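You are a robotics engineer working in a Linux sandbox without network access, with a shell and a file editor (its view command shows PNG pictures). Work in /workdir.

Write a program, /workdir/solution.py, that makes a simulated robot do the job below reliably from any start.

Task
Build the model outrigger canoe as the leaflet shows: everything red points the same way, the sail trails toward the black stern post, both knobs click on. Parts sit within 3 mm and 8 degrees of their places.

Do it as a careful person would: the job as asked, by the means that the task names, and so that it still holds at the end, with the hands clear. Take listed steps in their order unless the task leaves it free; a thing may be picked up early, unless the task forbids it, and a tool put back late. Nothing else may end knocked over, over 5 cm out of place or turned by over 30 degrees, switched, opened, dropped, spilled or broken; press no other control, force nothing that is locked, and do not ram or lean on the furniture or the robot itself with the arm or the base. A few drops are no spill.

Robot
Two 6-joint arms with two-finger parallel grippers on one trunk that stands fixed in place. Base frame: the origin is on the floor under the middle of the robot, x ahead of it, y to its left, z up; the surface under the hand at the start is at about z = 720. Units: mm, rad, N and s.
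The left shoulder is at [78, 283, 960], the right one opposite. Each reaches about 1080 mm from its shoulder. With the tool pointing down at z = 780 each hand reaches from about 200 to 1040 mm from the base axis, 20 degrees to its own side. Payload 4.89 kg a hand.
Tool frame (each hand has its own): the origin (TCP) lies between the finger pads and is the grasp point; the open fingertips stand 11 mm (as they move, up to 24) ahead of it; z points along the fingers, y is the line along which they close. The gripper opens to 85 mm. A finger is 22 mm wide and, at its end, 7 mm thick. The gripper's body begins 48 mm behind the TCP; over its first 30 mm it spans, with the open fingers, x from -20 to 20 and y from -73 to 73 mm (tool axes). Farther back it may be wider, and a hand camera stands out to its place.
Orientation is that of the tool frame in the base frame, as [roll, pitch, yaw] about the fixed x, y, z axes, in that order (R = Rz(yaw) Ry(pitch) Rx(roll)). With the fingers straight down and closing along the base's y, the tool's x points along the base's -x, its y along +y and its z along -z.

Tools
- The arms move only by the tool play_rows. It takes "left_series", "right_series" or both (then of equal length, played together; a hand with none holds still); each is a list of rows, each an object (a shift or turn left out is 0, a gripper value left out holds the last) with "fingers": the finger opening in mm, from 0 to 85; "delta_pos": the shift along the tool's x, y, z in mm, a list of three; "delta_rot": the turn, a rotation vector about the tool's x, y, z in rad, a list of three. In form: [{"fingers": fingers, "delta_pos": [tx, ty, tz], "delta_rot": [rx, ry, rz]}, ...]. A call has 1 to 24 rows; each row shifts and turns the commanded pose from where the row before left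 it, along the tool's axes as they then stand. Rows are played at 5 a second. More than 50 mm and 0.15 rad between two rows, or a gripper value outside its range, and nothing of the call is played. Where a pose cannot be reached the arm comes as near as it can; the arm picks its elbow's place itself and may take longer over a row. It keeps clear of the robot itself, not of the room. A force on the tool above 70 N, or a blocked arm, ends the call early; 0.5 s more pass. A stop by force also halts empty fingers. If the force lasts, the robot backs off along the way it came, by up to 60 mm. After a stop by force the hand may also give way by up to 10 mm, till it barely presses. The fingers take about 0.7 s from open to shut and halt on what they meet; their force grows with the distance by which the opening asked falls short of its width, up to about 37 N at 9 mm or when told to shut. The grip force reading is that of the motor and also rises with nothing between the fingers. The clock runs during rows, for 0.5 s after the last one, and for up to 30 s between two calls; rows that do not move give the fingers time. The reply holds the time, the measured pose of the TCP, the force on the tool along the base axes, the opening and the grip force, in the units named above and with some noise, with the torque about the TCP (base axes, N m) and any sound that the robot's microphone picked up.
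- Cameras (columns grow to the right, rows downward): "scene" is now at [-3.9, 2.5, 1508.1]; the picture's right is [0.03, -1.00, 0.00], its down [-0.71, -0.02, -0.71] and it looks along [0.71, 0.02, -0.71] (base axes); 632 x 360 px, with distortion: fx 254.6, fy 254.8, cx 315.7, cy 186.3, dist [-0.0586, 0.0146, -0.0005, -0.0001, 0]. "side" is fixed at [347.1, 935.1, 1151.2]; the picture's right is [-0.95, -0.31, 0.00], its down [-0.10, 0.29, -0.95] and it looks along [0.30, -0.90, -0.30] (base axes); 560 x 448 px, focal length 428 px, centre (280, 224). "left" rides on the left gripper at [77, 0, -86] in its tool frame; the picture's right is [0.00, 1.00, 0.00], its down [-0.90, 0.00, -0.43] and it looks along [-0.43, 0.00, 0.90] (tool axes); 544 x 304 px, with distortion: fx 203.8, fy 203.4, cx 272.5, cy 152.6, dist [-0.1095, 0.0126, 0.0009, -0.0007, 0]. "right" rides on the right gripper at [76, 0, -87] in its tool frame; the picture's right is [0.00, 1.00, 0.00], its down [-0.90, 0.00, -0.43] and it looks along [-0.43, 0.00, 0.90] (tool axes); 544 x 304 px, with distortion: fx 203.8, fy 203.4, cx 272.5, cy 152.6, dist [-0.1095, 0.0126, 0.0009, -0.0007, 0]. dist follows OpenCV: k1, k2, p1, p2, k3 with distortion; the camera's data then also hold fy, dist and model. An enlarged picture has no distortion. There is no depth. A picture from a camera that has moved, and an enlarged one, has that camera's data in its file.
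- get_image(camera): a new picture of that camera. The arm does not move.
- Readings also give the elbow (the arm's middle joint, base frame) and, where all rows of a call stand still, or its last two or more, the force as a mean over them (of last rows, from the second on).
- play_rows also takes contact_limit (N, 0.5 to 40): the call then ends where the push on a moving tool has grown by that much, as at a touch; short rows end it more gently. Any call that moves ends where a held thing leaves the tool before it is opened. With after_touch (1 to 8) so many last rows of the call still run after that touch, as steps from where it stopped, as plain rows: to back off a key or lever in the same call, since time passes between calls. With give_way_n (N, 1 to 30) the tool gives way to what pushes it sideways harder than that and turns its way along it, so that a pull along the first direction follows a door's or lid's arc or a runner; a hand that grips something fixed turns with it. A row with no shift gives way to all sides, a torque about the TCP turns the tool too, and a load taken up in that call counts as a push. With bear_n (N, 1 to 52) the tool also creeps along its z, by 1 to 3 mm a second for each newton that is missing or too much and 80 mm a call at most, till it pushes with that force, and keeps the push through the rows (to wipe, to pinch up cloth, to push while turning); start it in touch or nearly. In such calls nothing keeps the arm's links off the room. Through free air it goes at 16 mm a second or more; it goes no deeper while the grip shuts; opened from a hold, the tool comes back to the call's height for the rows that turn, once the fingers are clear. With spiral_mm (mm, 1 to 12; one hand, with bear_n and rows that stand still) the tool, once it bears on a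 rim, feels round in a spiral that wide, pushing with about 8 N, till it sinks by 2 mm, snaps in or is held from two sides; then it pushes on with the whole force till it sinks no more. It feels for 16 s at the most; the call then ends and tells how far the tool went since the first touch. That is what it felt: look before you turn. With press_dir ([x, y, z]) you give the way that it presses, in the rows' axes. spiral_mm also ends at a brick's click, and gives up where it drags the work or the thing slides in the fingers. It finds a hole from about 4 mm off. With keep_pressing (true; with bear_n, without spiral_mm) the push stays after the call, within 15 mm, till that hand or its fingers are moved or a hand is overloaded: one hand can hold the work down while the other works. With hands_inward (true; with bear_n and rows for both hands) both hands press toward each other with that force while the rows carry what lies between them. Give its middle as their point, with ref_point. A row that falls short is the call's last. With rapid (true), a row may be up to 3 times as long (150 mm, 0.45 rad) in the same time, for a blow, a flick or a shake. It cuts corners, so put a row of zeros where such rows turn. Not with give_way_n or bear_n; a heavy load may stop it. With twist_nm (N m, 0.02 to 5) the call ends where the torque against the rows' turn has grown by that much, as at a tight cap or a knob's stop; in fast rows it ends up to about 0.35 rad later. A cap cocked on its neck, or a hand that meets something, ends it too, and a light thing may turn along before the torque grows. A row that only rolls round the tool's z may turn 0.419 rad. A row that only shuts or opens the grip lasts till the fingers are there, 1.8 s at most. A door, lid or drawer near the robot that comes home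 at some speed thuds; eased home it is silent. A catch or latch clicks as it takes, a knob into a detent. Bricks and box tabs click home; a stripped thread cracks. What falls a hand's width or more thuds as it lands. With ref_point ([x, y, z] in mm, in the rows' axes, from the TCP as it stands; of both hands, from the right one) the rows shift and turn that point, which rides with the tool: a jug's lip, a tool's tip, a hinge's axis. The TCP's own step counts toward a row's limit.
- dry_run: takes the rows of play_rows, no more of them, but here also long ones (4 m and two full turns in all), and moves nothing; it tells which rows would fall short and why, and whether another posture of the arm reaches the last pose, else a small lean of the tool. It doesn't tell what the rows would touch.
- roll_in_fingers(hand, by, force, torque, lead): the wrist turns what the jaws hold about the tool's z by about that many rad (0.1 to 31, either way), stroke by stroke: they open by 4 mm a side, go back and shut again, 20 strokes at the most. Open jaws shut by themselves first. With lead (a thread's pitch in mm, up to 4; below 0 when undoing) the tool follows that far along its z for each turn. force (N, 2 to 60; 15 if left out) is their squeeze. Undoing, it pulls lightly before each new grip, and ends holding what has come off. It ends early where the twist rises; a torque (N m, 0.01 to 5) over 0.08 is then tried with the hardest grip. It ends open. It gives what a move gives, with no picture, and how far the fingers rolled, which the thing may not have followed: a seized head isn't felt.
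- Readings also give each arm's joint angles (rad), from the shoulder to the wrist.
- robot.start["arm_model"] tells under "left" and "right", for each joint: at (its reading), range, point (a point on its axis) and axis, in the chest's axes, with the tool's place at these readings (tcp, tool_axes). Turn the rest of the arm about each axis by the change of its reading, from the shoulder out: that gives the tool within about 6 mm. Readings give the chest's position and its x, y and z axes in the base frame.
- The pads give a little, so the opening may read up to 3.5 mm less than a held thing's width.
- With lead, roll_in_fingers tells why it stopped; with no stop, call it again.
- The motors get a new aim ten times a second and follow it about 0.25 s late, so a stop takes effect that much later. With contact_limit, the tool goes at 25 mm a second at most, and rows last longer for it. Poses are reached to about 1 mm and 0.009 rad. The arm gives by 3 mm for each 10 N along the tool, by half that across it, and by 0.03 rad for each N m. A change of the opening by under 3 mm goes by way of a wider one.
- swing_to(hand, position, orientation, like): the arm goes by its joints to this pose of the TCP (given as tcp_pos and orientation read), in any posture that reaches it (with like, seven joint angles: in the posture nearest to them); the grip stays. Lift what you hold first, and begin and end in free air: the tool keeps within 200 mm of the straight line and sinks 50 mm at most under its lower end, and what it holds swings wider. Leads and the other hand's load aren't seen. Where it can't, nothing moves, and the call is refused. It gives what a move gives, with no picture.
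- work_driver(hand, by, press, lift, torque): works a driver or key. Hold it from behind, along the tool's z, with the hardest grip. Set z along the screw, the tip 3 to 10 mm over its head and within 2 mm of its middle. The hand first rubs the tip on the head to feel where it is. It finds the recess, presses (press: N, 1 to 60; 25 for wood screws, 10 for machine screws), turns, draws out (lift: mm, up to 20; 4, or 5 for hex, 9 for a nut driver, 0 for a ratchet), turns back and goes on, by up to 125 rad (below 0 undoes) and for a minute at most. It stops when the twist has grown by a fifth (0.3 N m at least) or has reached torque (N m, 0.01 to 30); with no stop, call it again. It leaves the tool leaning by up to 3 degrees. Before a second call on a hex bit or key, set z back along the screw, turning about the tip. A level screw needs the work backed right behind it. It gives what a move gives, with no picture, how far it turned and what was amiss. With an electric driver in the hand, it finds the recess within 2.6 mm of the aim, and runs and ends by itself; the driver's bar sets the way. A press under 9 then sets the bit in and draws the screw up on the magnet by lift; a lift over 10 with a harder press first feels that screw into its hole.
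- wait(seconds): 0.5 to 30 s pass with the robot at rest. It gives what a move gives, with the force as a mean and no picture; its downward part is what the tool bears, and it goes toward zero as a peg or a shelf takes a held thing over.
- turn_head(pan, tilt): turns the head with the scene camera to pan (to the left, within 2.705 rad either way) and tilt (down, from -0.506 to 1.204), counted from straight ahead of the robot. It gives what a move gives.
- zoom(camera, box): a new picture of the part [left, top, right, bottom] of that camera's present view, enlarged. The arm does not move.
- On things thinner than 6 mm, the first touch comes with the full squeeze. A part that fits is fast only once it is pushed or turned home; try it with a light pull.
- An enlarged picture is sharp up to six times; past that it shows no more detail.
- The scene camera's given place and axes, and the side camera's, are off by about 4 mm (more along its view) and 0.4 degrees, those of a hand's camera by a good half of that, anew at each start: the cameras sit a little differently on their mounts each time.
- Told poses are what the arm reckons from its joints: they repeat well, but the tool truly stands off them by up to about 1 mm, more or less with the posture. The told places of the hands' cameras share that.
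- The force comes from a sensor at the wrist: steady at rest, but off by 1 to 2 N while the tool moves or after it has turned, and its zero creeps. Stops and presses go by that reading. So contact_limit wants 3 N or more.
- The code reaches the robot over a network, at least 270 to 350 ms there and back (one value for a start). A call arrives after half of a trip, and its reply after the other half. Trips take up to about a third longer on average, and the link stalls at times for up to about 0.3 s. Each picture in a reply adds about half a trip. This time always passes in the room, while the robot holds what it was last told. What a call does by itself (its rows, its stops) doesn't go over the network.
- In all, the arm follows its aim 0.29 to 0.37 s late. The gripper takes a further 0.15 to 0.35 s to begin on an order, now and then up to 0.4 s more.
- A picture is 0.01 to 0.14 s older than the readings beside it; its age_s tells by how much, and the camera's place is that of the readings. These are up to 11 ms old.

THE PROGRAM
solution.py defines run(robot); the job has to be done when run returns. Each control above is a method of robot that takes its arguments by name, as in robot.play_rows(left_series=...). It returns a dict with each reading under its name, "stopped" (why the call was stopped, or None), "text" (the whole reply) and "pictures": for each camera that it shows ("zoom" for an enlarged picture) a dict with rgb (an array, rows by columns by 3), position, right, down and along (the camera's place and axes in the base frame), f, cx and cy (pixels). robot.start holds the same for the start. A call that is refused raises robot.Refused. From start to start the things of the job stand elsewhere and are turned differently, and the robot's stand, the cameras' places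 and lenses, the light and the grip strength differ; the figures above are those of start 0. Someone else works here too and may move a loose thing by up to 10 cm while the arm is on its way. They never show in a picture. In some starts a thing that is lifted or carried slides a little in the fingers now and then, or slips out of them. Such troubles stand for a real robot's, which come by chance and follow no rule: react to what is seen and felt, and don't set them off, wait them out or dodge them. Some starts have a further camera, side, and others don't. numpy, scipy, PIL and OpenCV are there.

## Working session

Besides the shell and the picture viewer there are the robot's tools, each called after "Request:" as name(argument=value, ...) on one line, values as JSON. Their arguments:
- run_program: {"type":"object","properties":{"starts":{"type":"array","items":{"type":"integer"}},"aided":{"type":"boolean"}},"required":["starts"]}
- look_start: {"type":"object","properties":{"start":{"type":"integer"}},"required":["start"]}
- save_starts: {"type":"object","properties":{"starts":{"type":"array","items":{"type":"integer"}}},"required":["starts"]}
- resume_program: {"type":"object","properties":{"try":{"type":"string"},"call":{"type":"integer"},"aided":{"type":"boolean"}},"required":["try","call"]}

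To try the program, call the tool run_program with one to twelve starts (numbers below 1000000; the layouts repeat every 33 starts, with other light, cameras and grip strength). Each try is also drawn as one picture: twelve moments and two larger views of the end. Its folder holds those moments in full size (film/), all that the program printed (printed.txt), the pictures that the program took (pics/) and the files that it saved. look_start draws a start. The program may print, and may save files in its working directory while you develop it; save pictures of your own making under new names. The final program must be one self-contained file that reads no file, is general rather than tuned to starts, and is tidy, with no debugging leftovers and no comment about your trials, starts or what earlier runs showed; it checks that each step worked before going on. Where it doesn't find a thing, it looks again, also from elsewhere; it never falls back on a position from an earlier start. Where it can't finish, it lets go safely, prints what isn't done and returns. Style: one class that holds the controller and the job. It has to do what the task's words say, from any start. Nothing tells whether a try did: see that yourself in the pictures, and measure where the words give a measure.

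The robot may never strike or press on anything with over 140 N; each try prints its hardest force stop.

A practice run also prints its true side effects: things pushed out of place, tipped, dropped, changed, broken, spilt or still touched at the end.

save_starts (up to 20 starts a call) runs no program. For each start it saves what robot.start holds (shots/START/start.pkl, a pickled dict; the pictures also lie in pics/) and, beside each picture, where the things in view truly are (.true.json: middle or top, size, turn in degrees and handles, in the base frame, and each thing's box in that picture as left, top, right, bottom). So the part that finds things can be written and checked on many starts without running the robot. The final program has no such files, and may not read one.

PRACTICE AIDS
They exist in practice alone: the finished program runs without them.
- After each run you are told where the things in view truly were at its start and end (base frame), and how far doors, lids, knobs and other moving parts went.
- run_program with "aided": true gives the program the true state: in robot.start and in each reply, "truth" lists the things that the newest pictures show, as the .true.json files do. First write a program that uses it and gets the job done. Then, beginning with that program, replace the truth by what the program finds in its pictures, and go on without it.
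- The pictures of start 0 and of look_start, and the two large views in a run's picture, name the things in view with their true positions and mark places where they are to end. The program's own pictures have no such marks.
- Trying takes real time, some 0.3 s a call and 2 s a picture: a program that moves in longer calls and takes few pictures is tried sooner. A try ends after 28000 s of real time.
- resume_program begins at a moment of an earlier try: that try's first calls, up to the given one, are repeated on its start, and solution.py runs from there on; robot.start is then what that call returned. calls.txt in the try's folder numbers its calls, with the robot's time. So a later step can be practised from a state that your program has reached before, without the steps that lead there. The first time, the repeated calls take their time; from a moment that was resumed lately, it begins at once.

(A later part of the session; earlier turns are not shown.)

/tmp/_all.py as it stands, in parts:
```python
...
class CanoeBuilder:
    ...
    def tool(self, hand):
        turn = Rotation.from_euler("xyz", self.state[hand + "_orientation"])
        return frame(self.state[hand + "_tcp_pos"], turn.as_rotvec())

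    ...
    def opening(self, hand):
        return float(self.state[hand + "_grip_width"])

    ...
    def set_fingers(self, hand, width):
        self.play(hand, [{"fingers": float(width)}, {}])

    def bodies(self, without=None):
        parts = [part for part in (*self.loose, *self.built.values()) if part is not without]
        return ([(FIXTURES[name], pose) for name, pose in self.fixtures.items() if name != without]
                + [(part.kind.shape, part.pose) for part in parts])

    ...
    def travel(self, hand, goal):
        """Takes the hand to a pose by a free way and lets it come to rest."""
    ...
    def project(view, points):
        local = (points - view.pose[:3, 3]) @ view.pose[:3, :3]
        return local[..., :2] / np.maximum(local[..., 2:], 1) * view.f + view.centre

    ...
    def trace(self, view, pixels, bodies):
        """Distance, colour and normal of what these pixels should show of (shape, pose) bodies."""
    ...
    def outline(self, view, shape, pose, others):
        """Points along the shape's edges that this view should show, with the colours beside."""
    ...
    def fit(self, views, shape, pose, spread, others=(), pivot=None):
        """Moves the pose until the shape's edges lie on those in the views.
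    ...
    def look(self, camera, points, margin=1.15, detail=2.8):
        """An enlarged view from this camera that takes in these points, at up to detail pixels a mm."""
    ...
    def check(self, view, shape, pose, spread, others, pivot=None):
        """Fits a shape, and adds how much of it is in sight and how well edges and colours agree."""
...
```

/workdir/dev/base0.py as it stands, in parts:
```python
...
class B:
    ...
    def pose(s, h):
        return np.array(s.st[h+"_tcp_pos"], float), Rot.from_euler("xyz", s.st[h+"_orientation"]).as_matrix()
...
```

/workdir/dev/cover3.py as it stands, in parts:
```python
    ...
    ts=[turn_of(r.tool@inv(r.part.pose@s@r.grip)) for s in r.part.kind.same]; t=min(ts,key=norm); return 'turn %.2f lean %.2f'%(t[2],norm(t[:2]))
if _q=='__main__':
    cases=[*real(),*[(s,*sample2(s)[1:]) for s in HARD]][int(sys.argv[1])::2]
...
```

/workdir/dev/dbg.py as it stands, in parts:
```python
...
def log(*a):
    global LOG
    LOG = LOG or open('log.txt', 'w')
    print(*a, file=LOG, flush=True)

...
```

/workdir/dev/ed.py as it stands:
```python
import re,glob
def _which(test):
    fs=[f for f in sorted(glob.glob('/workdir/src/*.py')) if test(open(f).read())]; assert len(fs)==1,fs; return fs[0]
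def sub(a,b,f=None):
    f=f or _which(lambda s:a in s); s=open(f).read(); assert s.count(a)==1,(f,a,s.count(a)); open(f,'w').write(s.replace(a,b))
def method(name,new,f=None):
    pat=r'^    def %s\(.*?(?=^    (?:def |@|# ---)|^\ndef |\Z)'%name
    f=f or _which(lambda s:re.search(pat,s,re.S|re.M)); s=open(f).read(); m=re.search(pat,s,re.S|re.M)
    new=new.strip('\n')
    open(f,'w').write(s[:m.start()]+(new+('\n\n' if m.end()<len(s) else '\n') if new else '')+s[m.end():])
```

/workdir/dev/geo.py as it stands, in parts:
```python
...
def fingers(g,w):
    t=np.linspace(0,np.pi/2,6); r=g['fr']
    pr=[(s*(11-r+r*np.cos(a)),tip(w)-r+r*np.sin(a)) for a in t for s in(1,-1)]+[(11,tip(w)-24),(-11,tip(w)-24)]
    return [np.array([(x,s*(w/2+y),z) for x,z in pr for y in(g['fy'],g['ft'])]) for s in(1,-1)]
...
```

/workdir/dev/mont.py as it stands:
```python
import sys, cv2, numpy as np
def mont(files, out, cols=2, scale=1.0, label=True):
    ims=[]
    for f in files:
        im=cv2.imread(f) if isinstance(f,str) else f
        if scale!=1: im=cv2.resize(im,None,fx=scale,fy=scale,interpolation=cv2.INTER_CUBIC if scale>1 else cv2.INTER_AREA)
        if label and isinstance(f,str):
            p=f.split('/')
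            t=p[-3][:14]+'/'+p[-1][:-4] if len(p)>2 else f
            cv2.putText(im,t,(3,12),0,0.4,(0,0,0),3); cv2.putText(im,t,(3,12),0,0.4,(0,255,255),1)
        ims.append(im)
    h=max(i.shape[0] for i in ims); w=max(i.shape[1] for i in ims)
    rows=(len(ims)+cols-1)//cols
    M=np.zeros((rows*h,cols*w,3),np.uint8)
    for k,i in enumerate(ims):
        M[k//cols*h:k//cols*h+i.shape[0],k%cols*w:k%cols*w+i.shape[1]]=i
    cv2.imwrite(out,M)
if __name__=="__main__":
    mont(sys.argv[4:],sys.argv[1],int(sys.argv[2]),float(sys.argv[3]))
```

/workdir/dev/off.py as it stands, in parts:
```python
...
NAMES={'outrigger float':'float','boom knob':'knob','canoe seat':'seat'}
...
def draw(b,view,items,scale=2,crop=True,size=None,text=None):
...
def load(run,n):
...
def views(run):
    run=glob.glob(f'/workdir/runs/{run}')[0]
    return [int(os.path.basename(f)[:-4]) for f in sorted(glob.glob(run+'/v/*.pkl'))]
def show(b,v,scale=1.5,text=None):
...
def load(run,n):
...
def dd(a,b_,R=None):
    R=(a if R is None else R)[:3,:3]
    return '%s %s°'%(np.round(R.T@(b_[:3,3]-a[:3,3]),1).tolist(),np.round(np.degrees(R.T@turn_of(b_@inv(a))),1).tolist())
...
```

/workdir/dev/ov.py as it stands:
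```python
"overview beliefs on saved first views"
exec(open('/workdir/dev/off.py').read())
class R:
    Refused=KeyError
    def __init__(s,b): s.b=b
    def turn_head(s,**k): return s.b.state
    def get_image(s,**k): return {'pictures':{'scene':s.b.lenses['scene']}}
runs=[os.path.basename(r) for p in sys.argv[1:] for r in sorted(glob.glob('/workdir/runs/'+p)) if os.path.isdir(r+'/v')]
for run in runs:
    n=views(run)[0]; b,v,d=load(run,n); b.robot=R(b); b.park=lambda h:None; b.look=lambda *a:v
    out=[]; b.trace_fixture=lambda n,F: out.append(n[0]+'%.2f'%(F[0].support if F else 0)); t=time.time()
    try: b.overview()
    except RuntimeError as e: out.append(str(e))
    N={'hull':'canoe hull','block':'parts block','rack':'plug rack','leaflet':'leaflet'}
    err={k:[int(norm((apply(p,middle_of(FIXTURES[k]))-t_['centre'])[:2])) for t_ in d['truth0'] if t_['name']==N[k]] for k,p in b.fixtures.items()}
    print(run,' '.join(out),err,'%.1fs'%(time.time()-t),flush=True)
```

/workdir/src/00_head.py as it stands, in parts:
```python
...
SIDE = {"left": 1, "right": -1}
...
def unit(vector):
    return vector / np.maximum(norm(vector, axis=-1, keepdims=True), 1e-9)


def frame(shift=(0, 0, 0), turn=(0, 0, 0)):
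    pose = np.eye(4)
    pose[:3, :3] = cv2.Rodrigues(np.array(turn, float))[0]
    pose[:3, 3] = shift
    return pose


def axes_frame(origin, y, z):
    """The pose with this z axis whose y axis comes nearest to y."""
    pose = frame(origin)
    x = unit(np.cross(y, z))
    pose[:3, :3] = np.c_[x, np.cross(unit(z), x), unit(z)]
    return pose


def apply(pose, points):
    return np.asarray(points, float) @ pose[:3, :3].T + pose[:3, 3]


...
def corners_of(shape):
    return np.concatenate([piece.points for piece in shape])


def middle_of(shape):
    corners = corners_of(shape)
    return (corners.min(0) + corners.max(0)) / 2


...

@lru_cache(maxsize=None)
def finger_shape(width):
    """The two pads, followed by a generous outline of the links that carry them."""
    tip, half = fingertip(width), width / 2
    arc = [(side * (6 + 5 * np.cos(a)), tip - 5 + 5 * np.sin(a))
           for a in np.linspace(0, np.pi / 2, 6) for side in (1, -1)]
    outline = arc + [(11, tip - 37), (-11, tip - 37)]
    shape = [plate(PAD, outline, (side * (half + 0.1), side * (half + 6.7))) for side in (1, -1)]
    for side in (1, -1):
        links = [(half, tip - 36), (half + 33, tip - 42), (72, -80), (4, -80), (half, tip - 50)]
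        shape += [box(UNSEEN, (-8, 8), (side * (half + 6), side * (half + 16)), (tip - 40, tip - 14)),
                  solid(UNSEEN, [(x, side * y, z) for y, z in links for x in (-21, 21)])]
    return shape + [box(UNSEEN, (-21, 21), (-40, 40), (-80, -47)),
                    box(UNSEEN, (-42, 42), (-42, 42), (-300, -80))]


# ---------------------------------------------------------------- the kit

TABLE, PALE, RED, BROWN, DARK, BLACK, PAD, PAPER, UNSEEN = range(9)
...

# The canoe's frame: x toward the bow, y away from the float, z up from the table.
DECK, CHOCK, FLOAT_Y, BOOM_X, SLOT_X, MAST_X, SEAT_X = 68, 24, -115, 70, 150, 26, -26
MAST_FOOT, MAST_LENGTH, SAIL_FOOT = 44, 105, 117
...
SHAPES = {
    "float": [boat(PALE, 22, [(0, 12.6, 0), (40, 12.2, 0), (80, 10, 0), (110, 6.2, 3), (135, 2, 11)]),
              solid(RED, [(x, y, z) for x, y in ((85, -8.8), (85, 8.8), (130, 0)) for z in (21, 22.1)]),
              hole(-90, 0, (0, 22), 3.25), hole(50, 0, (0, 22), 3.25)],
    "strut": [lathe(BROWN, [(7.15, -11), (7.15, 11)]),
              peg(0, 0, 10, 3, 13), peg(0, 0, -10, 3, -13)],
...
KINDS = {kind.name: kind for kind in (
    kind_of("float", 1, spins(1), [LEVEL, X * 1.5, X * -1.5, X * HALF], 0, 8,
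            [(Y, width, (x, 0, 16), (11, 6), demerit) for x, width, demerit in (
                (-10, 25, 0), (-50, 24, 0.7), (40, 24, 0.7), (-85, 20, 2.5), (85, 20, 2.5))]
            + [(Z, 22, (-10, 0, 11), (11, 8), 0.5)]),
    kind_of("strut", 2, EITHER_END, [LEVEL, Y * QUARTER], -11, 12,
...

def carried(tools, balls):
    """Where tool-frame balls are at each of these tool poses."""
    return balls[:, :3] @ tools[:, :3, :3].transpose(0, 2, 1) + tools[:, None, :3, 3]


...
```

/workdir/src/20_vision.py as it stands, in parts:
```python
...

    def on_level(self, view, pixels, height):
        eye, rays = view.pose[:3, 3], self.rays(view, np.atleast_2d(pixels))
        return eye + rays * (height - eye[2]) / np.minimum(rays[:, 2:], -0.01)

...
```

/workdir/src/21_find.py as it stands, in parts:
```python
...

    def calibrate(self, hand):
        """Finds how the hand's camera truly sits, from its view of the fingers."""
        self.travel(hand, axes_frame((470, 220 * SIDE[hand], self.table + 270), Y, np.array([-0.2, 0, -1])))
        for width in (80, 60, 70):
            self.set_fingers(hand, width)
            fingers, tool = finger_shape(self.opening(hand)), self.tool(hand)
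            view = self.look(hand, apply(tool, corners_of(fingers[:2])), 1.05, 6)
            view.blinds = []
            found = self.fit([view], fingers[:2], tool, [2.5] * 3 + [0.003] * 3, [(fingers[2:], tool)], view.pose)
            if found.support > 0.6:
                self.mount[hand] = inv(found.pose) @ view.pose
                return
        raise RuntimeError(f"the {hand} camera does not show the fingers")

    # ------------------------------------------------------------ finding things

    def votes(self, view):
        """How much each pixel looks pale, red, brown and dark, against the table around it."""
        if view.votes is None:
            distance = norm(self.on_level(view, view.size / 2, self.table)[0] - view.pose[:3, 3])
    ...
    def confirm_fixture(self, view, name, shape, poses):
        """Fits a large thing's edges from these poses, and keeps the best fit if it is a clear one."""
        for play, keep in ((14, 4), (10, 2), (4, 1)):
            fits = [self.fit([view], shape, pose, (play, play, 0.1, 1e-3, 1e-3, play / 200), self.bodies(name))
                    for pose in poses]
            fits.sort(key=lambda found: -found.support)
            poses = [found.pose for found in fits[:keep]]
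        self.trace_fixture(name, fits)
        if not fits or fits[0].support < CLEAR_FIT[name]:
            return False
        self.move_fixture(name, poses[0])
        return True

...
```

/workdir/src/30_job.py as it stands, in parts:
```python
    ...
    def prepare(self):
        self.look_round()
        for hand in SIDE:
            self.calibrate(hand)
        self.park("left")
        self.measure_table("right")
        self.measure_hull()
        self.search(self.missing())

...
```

```bash
cd /workdir && grep fixture runs/015_start66/log.txt | tr -d '\n'; echo; grep -h "fixture leaflet \['" runs/015*/log.txt | cut -c22-25 | sort | uniq -c | tr '\n' ' '; cat > /tmp/a.py <<'E'
exec(open('/workdir/dev/off.py').read())
ims=[]
run='015_start66'
for n in views(run)[:2]:
    b,v,d=load(run,n); ims.append(show(b,v,1))
run='015_start75'
for n in views(run)[-3:]:
    b,v,d=load(run,n); hand='left'; fingers,tool=finger_shape(b.opening(hand)),b.tool(hand); v.blinds=[]
    f=b.fit([v], fingers[:2], tool, [2.5] * 3 + [0.003] * 3, [(fingers[2:], tool)], v.pose); print(n,f.support,dd(tool,f.pose))
    ims.append(draw(b,v,[(fingers[:2],f.pose)],scale=1.16,crop=False))
mont(ims[:4],'/tmp/m.png',2)
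E
python3 /tmp/a.py
```

```text
    fixture hull ['0.64', '0.63']    fixture block ['0.76', '0.76']    fixture leaflet []    fixture leaflet ['0.14', '0.13']    fixture rack []    fixture rack ['0.00', '0.00']    fixture leaflet []    fixture leaflet ['0.15', '0.15']    fixture rack []    fixture rack ['0.00', '0.00']    fixture leaflet []    fixture leaflet ['0.15', '0.13']    fixture rack []    fixture rack ['0.00', '0.00']    fixture leaflet []    fixture leaflet ['0.15', '0.15']    fixture rack []    fixture rack ['0.00', '0.00']
      4 '0.1      55 '0.5      25 '0.6 14 0.39202414439353145 [0.9, 3.9, 1.0] [-0.0, 0.0, -0.0]°
16 0.6590340015732362 [0.9, 3.8, 6.7] [-0.0, 0.1, -0.1]°
18 0.4082393657215282 [0.8, 3.9, 0.9] [-0.0, 0.0, -0.0]°
```

View /tmp/m.png

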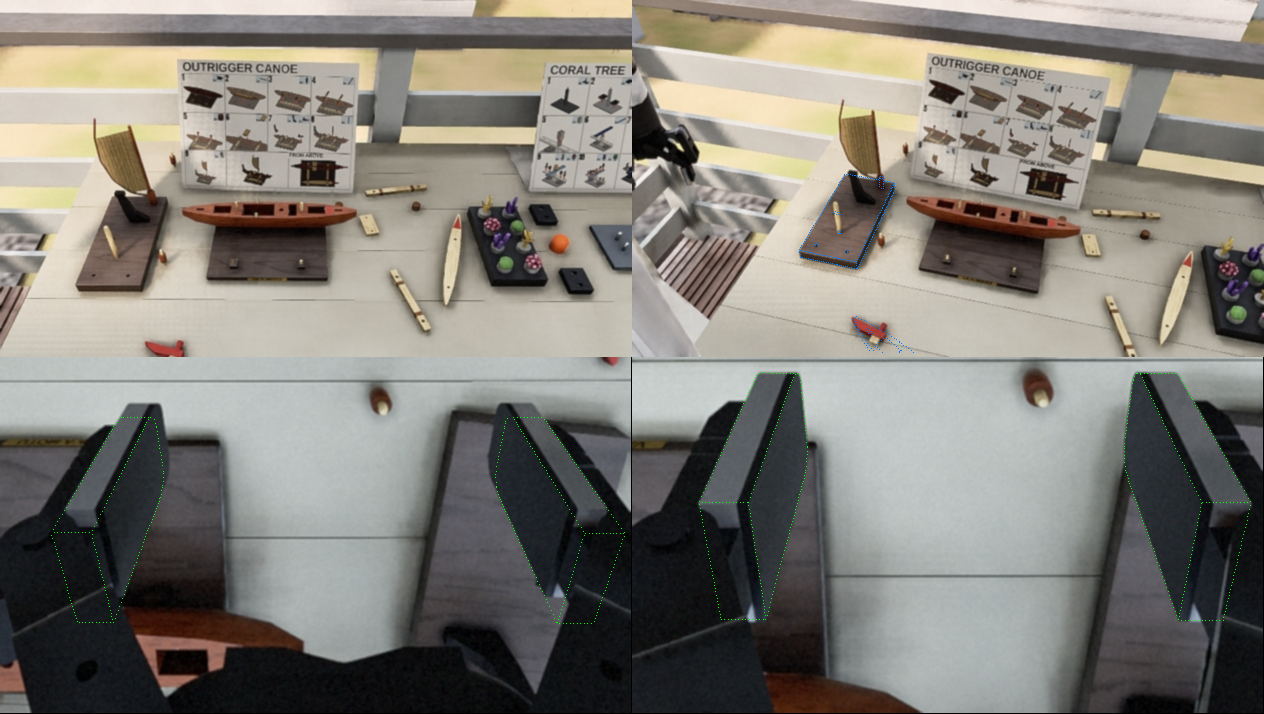

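```bash
cd /workdir && cat > /tmp/e.py <<'E'
exec(open('/workdir/dev/ed.py').read())
sub('''                    for pose in poses]
            fits.sort(key=lambda found: -found.support)''','''                    for pose in poses if self.in_picture(view, apply(pose, corners_of(shape))).mean() > 0.7]
            fits.sort(key=lambda found: -found.support)''')
sub('''    def on_level(self''','''    def in_picture(self, view, points):
        pixels = self.project(view, points)
        return ((pixels > 0) & (pixels < view.size - 1)).all(-1)

    def on_level(self''')
method('calibrate','''
    def calibrate(self, hand):
        """Finds how the hand's camera truly sits, from its view of the fingers."""
        self.travel(hand, axes_frame((470, 220 * SIDE[hand], self.table + 270), Y, np.array([-0.5, 0, -1])))
        for width in (80, 60, 70):
            self.set_fingers(hand, width)
            fingers, tool = finger_shape(self.opening(hand)), self.tool(hand)
            view = self.look(hand, apply(tool, corners_of(fingers[:2])), 1.15, 6)
            view.blinds = []
            for play in (5, 3, 2):
                fits = [self.fit([view], fingers[:2], tool, [play] * 3 + [0.002] * 3, [(fingers[2:], tool)],
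                                 view.pose) for _ in range(3)]
                found = max(fits, key=lambda found: found.support)
                tool = found.pose
            if found.support > 0.6:
                self.mount[hand] = inv(tool) @ view.pose
                return
        raise RuntimeError(f"the {hand} camera does not show the fingers")
''')
E
python3 /tmp/e.py; cat > /tmp/a.py <<'E'
exec(open('/workdir/dev/off.py').read())
rng=np.random.default_rng(1); out=[]
for run in [os.path.basename(r) for r in sorted(glob.glob('/workdir/runs/'+sys.argv[1]))]:
    for n in views(run)[:12]:
        d=pickle.load(open(f'/workdir/runs/{run}/v/{n:03d}.pkl','rb'))
        if d['stack'][-1]!='calibrate': continue
        b,v,d=load(run,n); h=d['camera']; b.travel=b.set_fingers=lambda *a:None; b.look=lambda *a:v; P=v.pose; M=[]; S=[]; fit=b.fit; told0=b.mount[h]
        def f(*a): r=fit(*a); b.s=r.support; return r
        b.fit=f
        for k in range(3):
            b.mount=dict(b.mount)
            try: b.calibrate(h); M.append(b.mount[h][:3,3]); S.append(b.s)
            except RuntimeError: print(run,n,k,'FAIL',b.s)
            if k==0: P=b.tool(h)@b.mount[h]
            v.pose=P@frame(unit(rng.normal(size=3))*10)
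        old=load(run,views(run)[min(14,len(views(run))-1)])[0].mount[h][:3,3]
        out.append('%s %.2f off%.0f spread%.1f old%.1f'%(run[9:],min(S),norm(M[0]-told0[:3,3]),np.ptp(M,axis=0).max(),norm(old-M[0])))
print(' | '.join(out))
E
export OMP_NUM_THREADS=1; python3 /tmp/a.py '015*' > /tmp/o1 & python3 /tmp/a.py '014*'; wait; cat /tmp/o1; python3 dev/ov.py '015*'
```

```text
014_start49 17 0 FAIL 0.5207185873254584
014_start49 17 1 FAIL 0.52050881892519
014_start49 17 2 FAIL 0.5232524711992635
37 0.80 off3 spread0.1 old0.1 | 37 0.85 off2 spread0.1 old0.0 | 67 0.84 off3 spread0.0 old0.3 | 67 0.81 off4 spread0.1 old0.1 | 69 0.83 off2 spread0.1 old0.1 | 69 0.84 off2 spread0.1 old0.0 | 71 0.80 off6 spread0.1 old0.1 | 71 0.87 off4 spread0.0 old0.2 | 72 0.76 off5 spread0.0 old0.1 | 72 0.84 off4 spread0.0 old0.1 | 75 0.79 off8 spread0.1 old7.9 | 75 0.82 off8 spread0.0 old8.0 | 75 0.83 off8 spread0.1 old7.9 | 76 0.75 off2 spread0.1 old0.1 | 76 0.71 off3 spread0.0 old0.1
015_start37 h0.66 b0.80 l0.00 l0.51 r0.00 r0.81 {'hull': [], 'block': [5], 'leaflet': [], 'rack': []} 3.1s
015_start66 h0.63 b0.76 l0.00 l0.54 r0.00 r0.80 {'hull': [], 'block': [8], 'leaflet': [], 'rack': []} 4.5s
015_start67 h0.58 b0.70 l0.00 l0.60 r0.00 r0.80 {'hull': [], 'block': [], 'leaflet': [], 'rack': []} 5.2s
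015_start69 h0.61 b0.71 l0.00 l0.54 r0.00 r0.79 {'hull': [], 'block': [2], 'leaflet': [], 'rack': []} 4.9s
015_start71 h0.63 b0.76 l0.00 l0.56 r0.00 r0.81 {'hull': [], 'block': [0], 'leaflet': [], 'rack': []} 5.0s
015_start72 h0.61 b0.71 l0.00 l0.63 r0.00 r0.83 {'hull': [3], 'block': [6], 'leaflet': [], 'rack': []} 5.4s
015_start75 h0.72 b0.81 l0.00 l0.61 r0.00 r0.84 {'hull': [3], 'block': [2], 'leaflet': [], 'rack': []} 5.6s
015_start76 h0.64 b0.73 l0.00 l0.56 r0.00 r0.81 {'hull': [6], 'block': [], 'leaflet': [], 'rack': []} 5.8sTraceback (most recent call last):
  File "/tmp/a.py", line 17, in <module>
    out.append('%s %.2f off%.0f spread%.1f old%.1f'%(run[9:],min(S),norm(M[0]-told0[:3,3]),np.ptp(M,axis=0).max(),norm(old-M[0])))
                                                             ~~~^^^
ValueError: min() iterable argument is empty
```

```bash
cd /workdir && cat > /tmp/e.py <<'E'
exec(open('/workdir/dev/ed.py').read())
sub('for width in (80, 60, 70):','for width, needed in ((80, 0.65), (60, 0.6), (70, 0.5)):')
sub('''            if found.support > 0.6:
                self.mount''','''            if found.support > needed:
                self.mount''')
E
python3 /tmp/e.py; cat > dev/drops.py <<'E'
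"the dropped-part samples"
_d=__name__
exec(open('/workdir/dev/off.py').read())
def samples():
    out=[]
    for r in sorted(glob.glob('/workdir/runs/015*')):
        for l in open(r+'/log.txt'):
            if 'PHOTOS' in l:
                name,ns,point,fell=eval(l.split('PHOTOS ')[1]); T=[]
                for n in ns: T+=[t for t in pickle.load(open(f'{r}/v/{n:03d}.pkl','rb'))['truth'] if NAMES.get(t['name'],t['name'])==name]
                t=min(T,key=lambda t:norm(np.array(t['centre'])-point),default=None)
                if t and norm((np.array(t['centre'])-point)[:2])<110: out.append(SimpleNamespace(run=os.path.basename(r),name=name,ns=ns,point=np.array(point),fell=np.array(fell),truth=t,centre=np.array(t['centre'])))
    return sorted(out,key=lambda s:list(KINDS).index(s.name))
def crop(b,v,c,rad,size=150,items=()):
    px=b.project(v,c); r=rad*v.f/norm(c-v.pose[:3,3]); k=size/2/r
    im=cv2.warpAffine((v.level[:,:,::-1]**.7*255).astype(np.uint8),np.array([[k,0,size/2-k*px[0]],[0,k,size/2-k*px[1]]]),(size,size),flags=cv2.INTER_CUBIC)
    for sh,P in items:
        for p in np.rint((b.outline(v,sh,P,[])[1]-px)*k+size/2).astype(int):
            if (p>=0).all() and (p<size).all(): im[p[1],p[0]]=(0,255,0)
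    return im
def label(im,text):
    for c,t in (((0,0,0),3),((0,255,255),1)): cv2.putText(im,text,(2,11),0,.38,c,t)
    return im
if _d=='__main__':
    ims=[]
    for i,s in enumerate(samples()):
        b,v,d=load(s.run,s.ns[0]); sh=SHAPES[s.name]
        E=[(norm(apply(p.pose,middle_of(sh))-s.centre),p.belief,p.pose) for p in b.loose if p.kind.name==s.name]; e=min(E,key=lambda e:e[0],default=(999,0,0))
        ims.append(label(crop(b,v,s.centre,np.ptp(corners_of(sh),axis=0).max()*.55+15,150,[(sh,e[2])] if e[0]<60 else []),'%d t%d %s'%(i,s.truth['tilt'],'e%.0f b%.2f'%e[:2] if e[0]<60 else '--')))
    mont(ims,'/tmp/m.png',10); print(len(ims),sorted(int(norm((s.fell-s.centre)[:2])) for s in samples()))
E
python3 dev/drops.py
```

```text
64 [7, 10, 13, 19, 21, 22, 25, 27, 32, 34, 36, 41, 41, 42, 44, 44, 46, 49, 49, 49, 50, 53, 57, 58, 64, 68, 70, 71, 72, 72, 72, 73, 75, 79, 80, 80, 81, 82, 90, 93, 93, 93, 95, 96, 97, 97, 98, 100, 102, 109, 110, 110, 111, 113, 114, 118, 119, 120, 122, 122, 123, 135, 146, 162]
```

View /tmp/m.png

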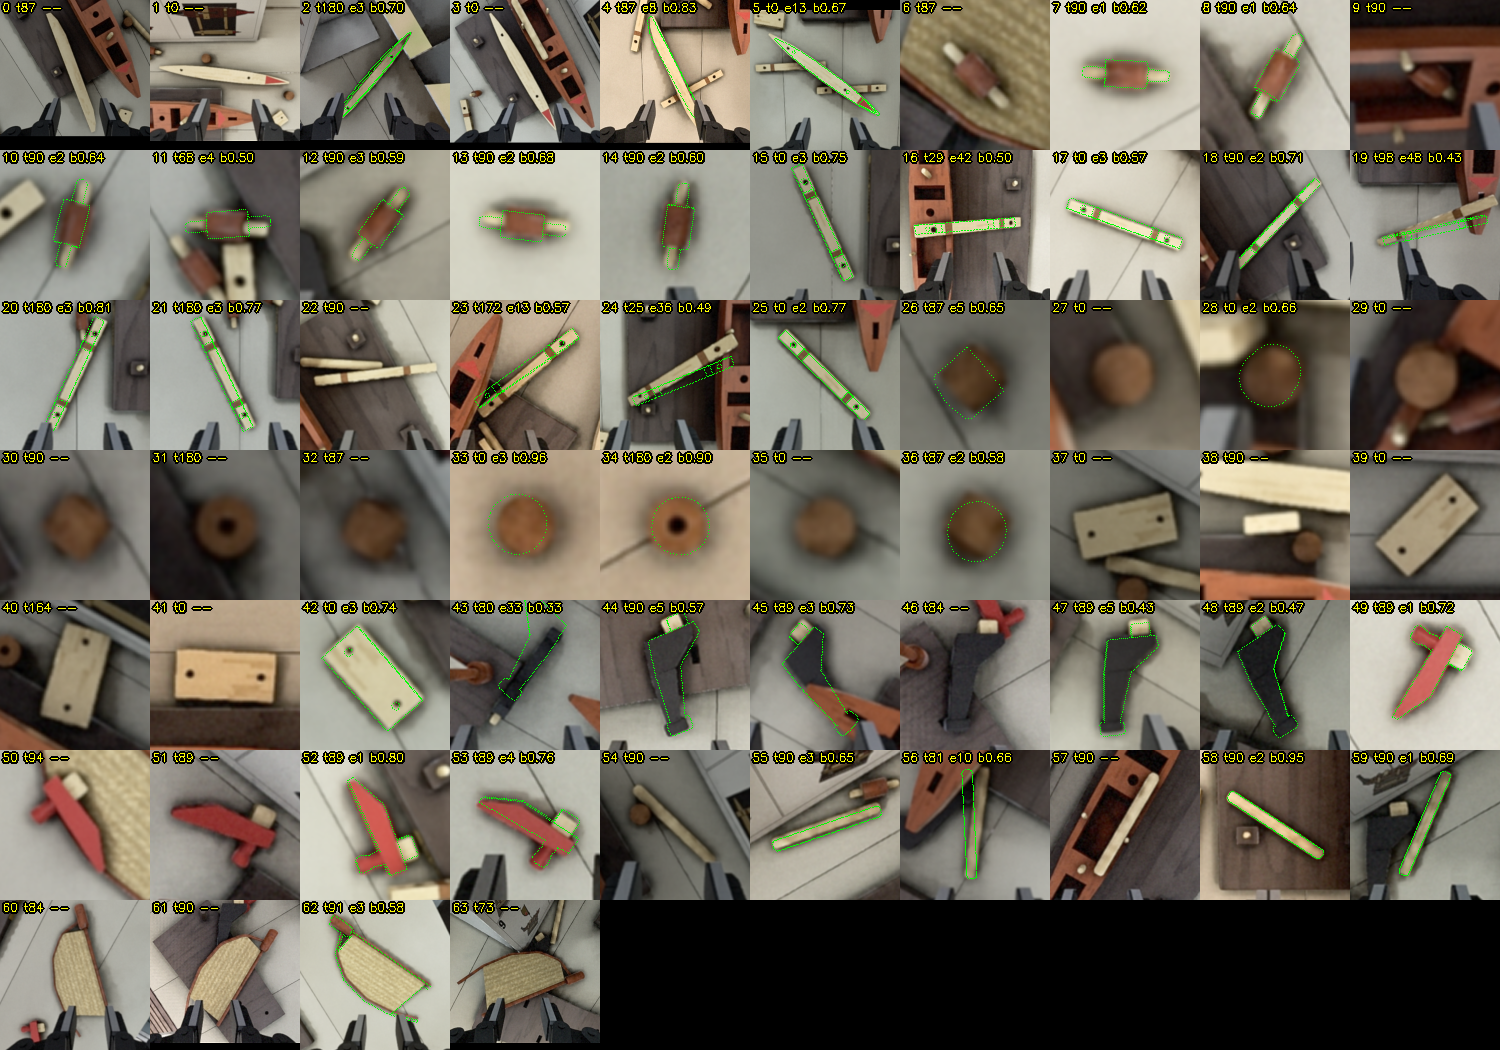

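```bash
cd /workdir && cat > src/22_examine.py <<'E'

    def colour_clues(self, view):
        """At every other pixel: how deep the known things lie, and what speaks for each colour before them."""
        rows, columns = np.mgrid[:view.size[1]:2, :view.size[0]:2]
        depth, colour, _ = (found.reshape(*rows.shape, -1) for found in self.trace(
            view, np.c_[columns.ravel(), rows.ravel()].astype(float), self.bodies() + view.blinds))
        light, votes = view.tint[::2, ::2, 0], self.votes(view)[::2, ::2]
        darker = cv2.morphologyEx(cv2.medianBlur(light, 5), cv2.MORPH_BLACKHAT, np.ones((25, 25)))
        likeness = np.dstack([votes @ LOOKS_LIKE, np.clip(3 * darker - 0.7, 0, 1) * votes[..., 3]])
        expected = (colour == np.arange(PALE, PAD)) | (colour == PAD) | (colour == PAPER)
        return depth[..., 0], np.where(expected, np.minimum(2 * likeness - 1, 0), 2 * likeness - 1)

    def colour_merit(self, views, clues, points, colours):
        """How far the views bear out that there is something of these colours at these points."""
        merit = -1.0 * (points[..., 2] < self.table)
        for view, (depth, signs) in zip(views, clues):
            pixels = np.clip(self.project(view, points) + 1, 0, view.size - 1).astype(int) // 2
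            row, column = pixels[..., 1], pixels[..., 0]
            shown = self.in_picture(view, points) & (norm(points - view.pose[:3, 3], axis=-1) < depth[row, column] + 2)
            merit += np.where(shown, signs[row, column, colours - 1], -0.2) / len(views)
        return merit

    def guess_poses(self, views, kind, point, radius):
        """Poses near a point, lying or leaning, in which a part suits the colours of all these views."""
        clues, (marks, colours), random = [self.colour_clues(view) for view in views], marks_of(kind.name), self.random
        spots = (*point[:2], self.table) + random.uniform((-radius, -radius, 0), (radius, radius, 90), (60000, 3))
        merit = self.colour_merit(views, clues, spots, np.bincount(colours).argmax())
        chance, guesses = np.exp(9 * merit), []
        for rest in kind.rests:
            turns = Rotation.from_rotvec(Z * random.uniform(0, 2 * np.pi, (3000, 1))).as_matrix() @ rest[:3, :3]
            shifts = random.choice(spots, 3000, p=chance / chance.sum()) - np.einsum("nij,nj->ni", turns, random.choice(marks, 3000))
            for play, keep, brood in ((0, 60, 1), (8, 30, 40), (6, 20, 60), (4, 12, 80), (2.5, 12, 80), (1.5, 12, 80)):
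                steps = play * random.normal(size=(len(turns), brood, 6)) * np.linspace(0, 1, brood)[:, None]
                swings = Rotation.from_rotvec(steps[..., 3:].reshape(-1, 3) / (20 + norm(marks, axis=1).max()))
                turns = swings.as_matrix() @ np.repeat(turns, brood, 0)
                shifts = (shifts[:, None] + steps[..., :3]).reshape(-1, 3)
                merit = self.colour_merit(views, clues, marks @ turns.transpose(0, 2, 1) + shifts[:, None], colours)
                merit = (merit.mean(1) + 0.2 * turns[:, 2] @ rest[2, :3]).reshape(-1, brood)
                best = (merit.argmax(1) + brood * np.arange(len(merit)))[np.argsort(-merit.max(1))[:keep]]
                turns, shifts = turns[best], shifts[best]
            for turn, shift, worth in zip(turns, shifts, merit.ravel()[best]):
                guesses.append((worth - 0.2, axes_frame(shift, *turn.T[1:]) @ frame(-middle_of(kind.shape))))
        return guesses
E
cat > /tmp/e.py <<'E'
exec(open('/workdir/dev/ed.py').read())
sub('''def carried(tools''','''@lru_cache(maxsize=None)
def marks_of(name):
    """Points just under a part's surface, counted from its middle, and their colours."""
    random, shape = np.random.default_rng(0), SHAPES[name]
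    points, colours = [], []
    for piece in shape:
        if piece.colour != BLACK or shape[0].colour == BLACK:
            inner = random.dirichlet(np.full(len(piece.points), 1.5 / len(piece.points)), 200) @ piece.points
            points += list(inner - np.clip(inner - piece.points.mean(0), -0.8, 0.8))
            colours += [piece.colour] * len(inner)
    points, chosen = np.array(points), [len(points) - 1]
    while len(chosen) < 48:
        chosen.append(cdist(points, points[chosen]).min(1).argmax())
    return points[chosen] - middle_of(shape), np.array(colours)[chosen]


def carried(tools''')
sub('''
# The canoe's frame''','''# How far a pale, red, brown or dark pixel (rows) speaks for a surface of these colours (columns).
LOOKS_LIKE = np.array([(1, 0, 0.2, 0), (0.2, 1, 0.7, 0), (0.3, 0.7, 1, 0), (0, 0, 0, 1)])

# The canoe's frame''')
E
python3 /tmp/e.py; cat > dev/exam.py <<'E'
__name__='x'
exec(open('/workdir/dev/drops.py').read())
S=samples(); half=int(sys.argv[1]); ims={}
for i in (list(map(int,sys.argv[2:])) or range(len(S)))[half::2]:
    s=S[i]; V=[load(s.run,n)[1] for n in s.ns]; b=load(s.run,s.ns[0])[0]; kind=KINDS[s.name]; sh=kind.shape; t0=time.time()
    b.loose=[p for p in b.loose if p.belief>.55 and not (norm(apply(p.pose,middle_of(p.kind.shape))-s.centre)<(60 if p.kind is kind else 12))]
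    err=lambda P: norm(apply(P,middle_of(sh))-s.centre)
    G=b.guess_poses(V,kind,s.point,130); t1=time.time(); F=[]
    for k in range(0,len(G),12):
        done=[]
        for m,P in G[k:k+12]:
            C=apply(P,corners_of(sh))
            if len(done)<4 and all(cdist(C,D).min(1).max()>4 for D in done):
                done.append(C); f=b.fit(V,sh,P,(3,3,4,.08,.08,.08),b.bodies()); f=b.fit(V,sh,f.pose,(1.5,1.5,2,.05,.05,.05),b.bodies())
                ch=[b.check(v,sh,f.pose,(1,1,.1,1e-3,1e-3,1e-3),b.bodies()) for v in V]; seen=sum(c.seen for c in ch)
                F.append((sum(c.belief*c.seen for c in ch)/max(seen,1.2),f.support,m,f.pose,err(P),seen))
    F.sort(key=lambda f:-f[0]-.3*f[2]); f=F[0]; tilt=np.degrees(np.arccos(f[3][2,2]))
    print(i,s.name[:5],'err %.1f'%err(f[3]),'tilt %d/%d'%(tilt,s.truth['tilt']),'b%.2f s%.2f m%.2f'%f[:3],'seen %.1f'%f[5],'| best guess %.0f'%min(err(g[1]) for g in G),'wrong b%.2f'%max([g[0] for g in F if err(g[3])>8],default=0),'%.0f+%.0fs'%(t1-t0,time.time()-t1),flush=True)
    ims[i]=label(crop(b,V[0],s.centre,np.ptp(corners_of(sh),axis=0).max()*.55+15,150,[(sh,f[3])]),'%d e%.0f b%.2f'%(i,err(f[3]),f[0]))
pickle.dump(ims,open(f'/tmp/ims{half}','wb'))
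E
export OMP_NUM_THREADS=1; python3 dev/exam.py 0 > /tmp/o1 & python3 dev/exam.py 1 > /tmp/o2; wait; sort -n /tmp/o1 /tmp/o2
```

```text
0 float err 71.7 tilt 91/87 b0.60 s0.60 m0.37 seen 2.2 | best guess 71 wrong b0.60 2+4s
1 float err 0.9 tilt 0/0 b0.81 s0.80 m0.85 seen 3.0 | best guess 4 wrong b0.41 2+6s
2 float err 0.7 tilt 179/180 b0.66 s0.65 m0.74 seen 2.9 | best guess 1 wrong b0.44 1+5s
3 float err 1.4 tilt 0/0 b0.83 s0.88 m0.19 seen 2.8 | best guess 6 wrong b0.49 2+6s
4 float err 1.2 tilt 88/87 b0.74 s0.81 m0.46 seen 2.8 | best guess 1 wrong b0.68 1+6s
5 float err 1.0 tilt 1/0 b0.86 s0.85 m0.72 seen 3.0 | best guess 3 wrong b0.47 1+5s
6 strut err 1.3 tilt 87/87 b0.46 s0.44 m0.77 seen 3.0 | best guess 1 wrong b0.00 1+1s
7 strut err 0.6 tilt 89/90 b0.57 s0.55 m0.94 seen 3.0 | best guess 1 wrong b0.00 1+1s
8 strut err 0.8 tilt 90/90 b0.67 s0.65 m0.95 seen 3.0 | best guess 1 wrong b0.00 1+1s
9 strut err 18.0 tilt 88/90 b0.21 s0.20 m0.66 seen 2.9 | best guess 17 wrong b0.21 1+2s
10 strut err 0.7 tilt 85/90 b0.63 s0.61 m0.92 seen 3.0 | best guess 0 wrong b0.22 1+1s
11 strut err 29.5 tilt 89/68 b0.63 s0.63 m0.92 seen 2.9 | best guess 27 wrong b0.63 1+1s
12 strut err 1.6 tilt 86/90 b0.59 s0.59 m0.93 seen 3.0 | best guess 2 wrong b0.00 1+1s
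13 strut err 2.1 tilt 90/90 b0.63 s0.62 m0.93 seen 3.0 | best guess 2 wrong b0.29 1+1s
14 strut err 0.5 tilt 90/90 b0.65 s0.63 m0.94 seen 3.0 | best guess 0 wrong b0.32 1+1s
15 boom err 0.6 tilt 1/0 b0.75 s0.75 m0.92 seen 3.0 | best guess 2 wrong b0.00 1+2s
16 boom err 6.2 tilt 21/29 b0.48 s0.52 m-0.08 seen 2.9 | best guess 20 wrong b0.46 1+2s
17 boom err 0.4 tilt 0/0 b0.71 s0.71 m0.93 seen 3.0 | best guess 1 wrong b0.00 1+2s
18 boom err 1.2 tilt 88/90 b0.75 s0.75 m0.72 seen 2.8 | best guess 2 wrong b0.00 1+2s
19 boom err 9.5 tilt 82/98 b0.51 s0.48 m0.37 seen 2.6 | best guess 9 wrong b0.51 1+2s
20 boom err 1.3 tilt 1/180 b0.80 s0.80 m0.89 seen 2.9 | best guess 2 wrong b0.00 1+2s
21 boom err 0.5 tilt 0/180 b0.77 s0.73 m0.89 seen 2.9 | best guess 1 wrong b0.00 1+2s
22 boom err 1.9 tilt 93/90 b0.75 s0.74 m0.49 seen 2.6 | best guess 1 wrong b0.00 1+2s
23 boom err 0.3 tilt 7/172 b0.75 s0.73 m0.46 seen 3.0 | best guess 0 wrong b0.00 1+2s
24 boom err 9.1 tilt 90/25 b0.36 s0.43 m0.02 seen 2.4 | best guess 9 wrong b0.36 1+2s
25 boom err 1.0 tilt 3/0 b0.74 s0.73 m0.92 seen 3.0 | best guess 2 wrong b0.00 1+2s
26 knob err 1.0 tilt 80/87 b0.69 s0.69 m0.97 seen 3.0 | best guess 1 wrong b0.00 1+1s
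27 knob err 1.5 tilt 5/0 b0.76 s0.76 m0.94 seen 2.6 | best guess 2 wrong b0.00 1+1s
28 knob err 147.6 tilt 83/0 b0.43 s0.38 m0.90 seen 2.5 | best guess 142 wrong b0.43 1+2s
29 knob err 34.2 tilt 3/0 b0.33 s0.33 m0.60 seen 2.1 | best guess 33 wrong b0.33 1+2s
30 knob err 1.3 tilt 7/90 b0.59 s0.58 m1.00 seen 3.0 | best guess 1 wrong b0.16 1+1s
31 knob err 0.4 tilt 176/180 b0.68 s0.63 m0.97 seen 3.0 | best guess 4 wrong b0.00 1+1s
32 knob err 2.3 tilt 11/87 b0.52 s0.47 m0.95 seen 3.0 | best guess 2 wrong b0.33 1+2s
33 knob err 0.4 tilt 2/0 b0.89 s0.88 m1.00 seen 3.0 | best guess 1 wrong b0.00 1+1s
34 knob err 0.7 tilt 179/180 b0.81 s0.82 m0.98 seen 3.0 | best guess 1 wrong b0.00 1+1s
35 knob err 1.0 tilt 2/0 b0.73 s0.71 m0.99 seen 3.0 | best guess 1 wrong b0.00 1+1s
36 knob err 0.9 tilt 85/87 b0.66 s0.63 m1.00 seen 3.0 | best guess 1 wrong b0.00 1+1s
37 seat err 0.7 tilt 1/0 b0.75 s0.76 m1.00 seen 3.0 | best guess 1 wrong b0.35 1+2s
38 seat err 119.8 tilt 19/90 b0.54 s0.51 m0.24 seen 1.2 | best guess 5 wrong b0.54 1+2s
39 seat err 0.7 tilt 1/0 b0.77 s0.76 m1.00 seen 3.0 | best guess 1 wrong b0.40 1+2s
40 seat err 0.8 tilt 15/164 b0.82 s0.83 m0.50 seen 2.8 | best guess 3 wrong b0.00 1+1s
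41 seat err 1.1 tilt 0/0 b0.88 s0.85 m0.89 seen 3.0 | best guess 2 wrong b0.37 1+2s
42 seat err 1.2 tilt 1/0 b0.72 s0.72 m1.00 seen 3.0 | best guess 1 wrong b0.35 1+2s
43 stern err 22.1 tilt 89/80 b0.49 s0.44 m0.29 seen 1.7 | best guess 4 wrong b0.49 1+2s
44 stern err 0.6 tilt 89/90 b0.48 s0.46 m0.59 seen 3.0 | best guess 2 wrong b0.18 1+2s
45 stern err 1.2 tilt 89/89 b0.64 s0.62 m0.67 seen 2.7 | best guess 0 wrong b0.20 1+2s
46 stern err 0.9 tilt 84/84 b0.49 s0.49 m0.51 seen 3.0 | best guess 4 wrong b0.19 1+2s
47 stern err 1.5 tilt 88/89 b0.64 s0.63 m0.87 seen 2.7 | best guess 1 wrong b0.20 1+2s
48 stern err 0.1 tilt 89/89 b0.59 s0.57 m0.98 seen 3.0 | best guess 1 wrong b0.23 1+2s
49 prow  err 0.6 tilt 89/89 b0.81 s0.80 m0.92 seen 3.0 | best guess 1 wrong b0.30 1+3s
50 prow  err 1.4 tilt 93/94 b0.70 s0.70 m0.91 seen 3.0 | best guess 1 wrong b0.22 2+4s
51 prow  err 1.5 tilt 88/89 b0.74 s0.67 m0.89 seen 2.9 | best guess 1 wrong b0.00 1+3s
52 prow  err 1.1 tilt 93/89 b0.73 s0.72 m0.84 seen 3.0 | best guess 1 wrong b0.19 1+4s
53 prow  err 0.4 tilt 88/89 b0.78 s0.78 m0.91 seen 3.0 | best guess 1 wrong b0.22 1+3s
54 mast err 0.8 tilt 90/90 b0.85 s0.84 m0.96 seen 2.9 | best guess 1 wrong b0.00 1+1s
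55 mast err 0.4 tilt 90/90 b0.85 s0.84 m1.00 seen 3.0 | best guess 1 wrong b0.00 1+0s
56 mast err 0.8 tilt 81/81 b0.87 s0.88 m1.00 seen 3.0 | best guess 1 wrong b0.00 1+1s
57 mast err 0.4 tilt 89/90 b0.83 s0.78 m0.72 seen 3.0 | best guess 1 wrong b0.00 1+1s
58 mast err 1.0 tilt 89/90 b0.86 s0.90 m0.62 seen 3.0 | best guess 1 wrong b0.00 1+1s
59 mast err 1.2 tilt 89/90 b0.78 s0.78 m1.00 seen 3.0 | best guess 1 wrong b0.00 1+1s
60 sail err 0.8 tilt 84/84 b0.65 s0.64 m0.81 seen 2.9 | best guess 3 wrong b0.27 1+3s
61 sail err 1.7 tilt 90/90 b0.73 s0.74 m0.29 seen 2.9 | best guess 8 wrong b0.42 1+4s
62 sail err 0.7 tilt 91/91 b0.65 s0.65 m0.89 seen 3.0 | best guess 2 wrong b0.27 1+3s
63 sail err 95.4 tilt 86/73 b0.05 s0.18 m-0.15 seen 0.4 | best guess 64 wrong b0.05 1+2s
```

```bash
cd /workdir && cat > dev/clue.py <<'E'
__name__='x'
exec(open('/workdir/dev/drops.py').read())
S=samples(); ims=[]
for i in map(int,sys.argv[1:]):
    s=S[i]; V=[load(s.run,n)[1] for n in s.ns]; b=load(s.run,s.ns[0])[0]; kind=KINDS[s.name]
    b.loose=[p for p in b.loose if p.belief>.55 and not (norm(apply(p.pose,middle_of(p.kind.shape))-s.centre)<(60 if p.kind is kind else 12))]
    c=np.bincount(marks_of(s.name)[1]).argmax()
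    for v in V[:2]:
        ims.append(label(cv2.resize((v.level[:,:,::-1]*255).astype(np.uint8),(380,212)),str(i)))
        g=b.colour_clues(v)[1][...,c-1]; ims.append(cv2.resize(np.dstack([((g+1)*127).astype(np.uint8)]*3),(380,212)))
mont(ims,'/tmp/m.png',4)
E
python3 dev/clue.py 0 16 24 63 38
```

```text
(no output)
```

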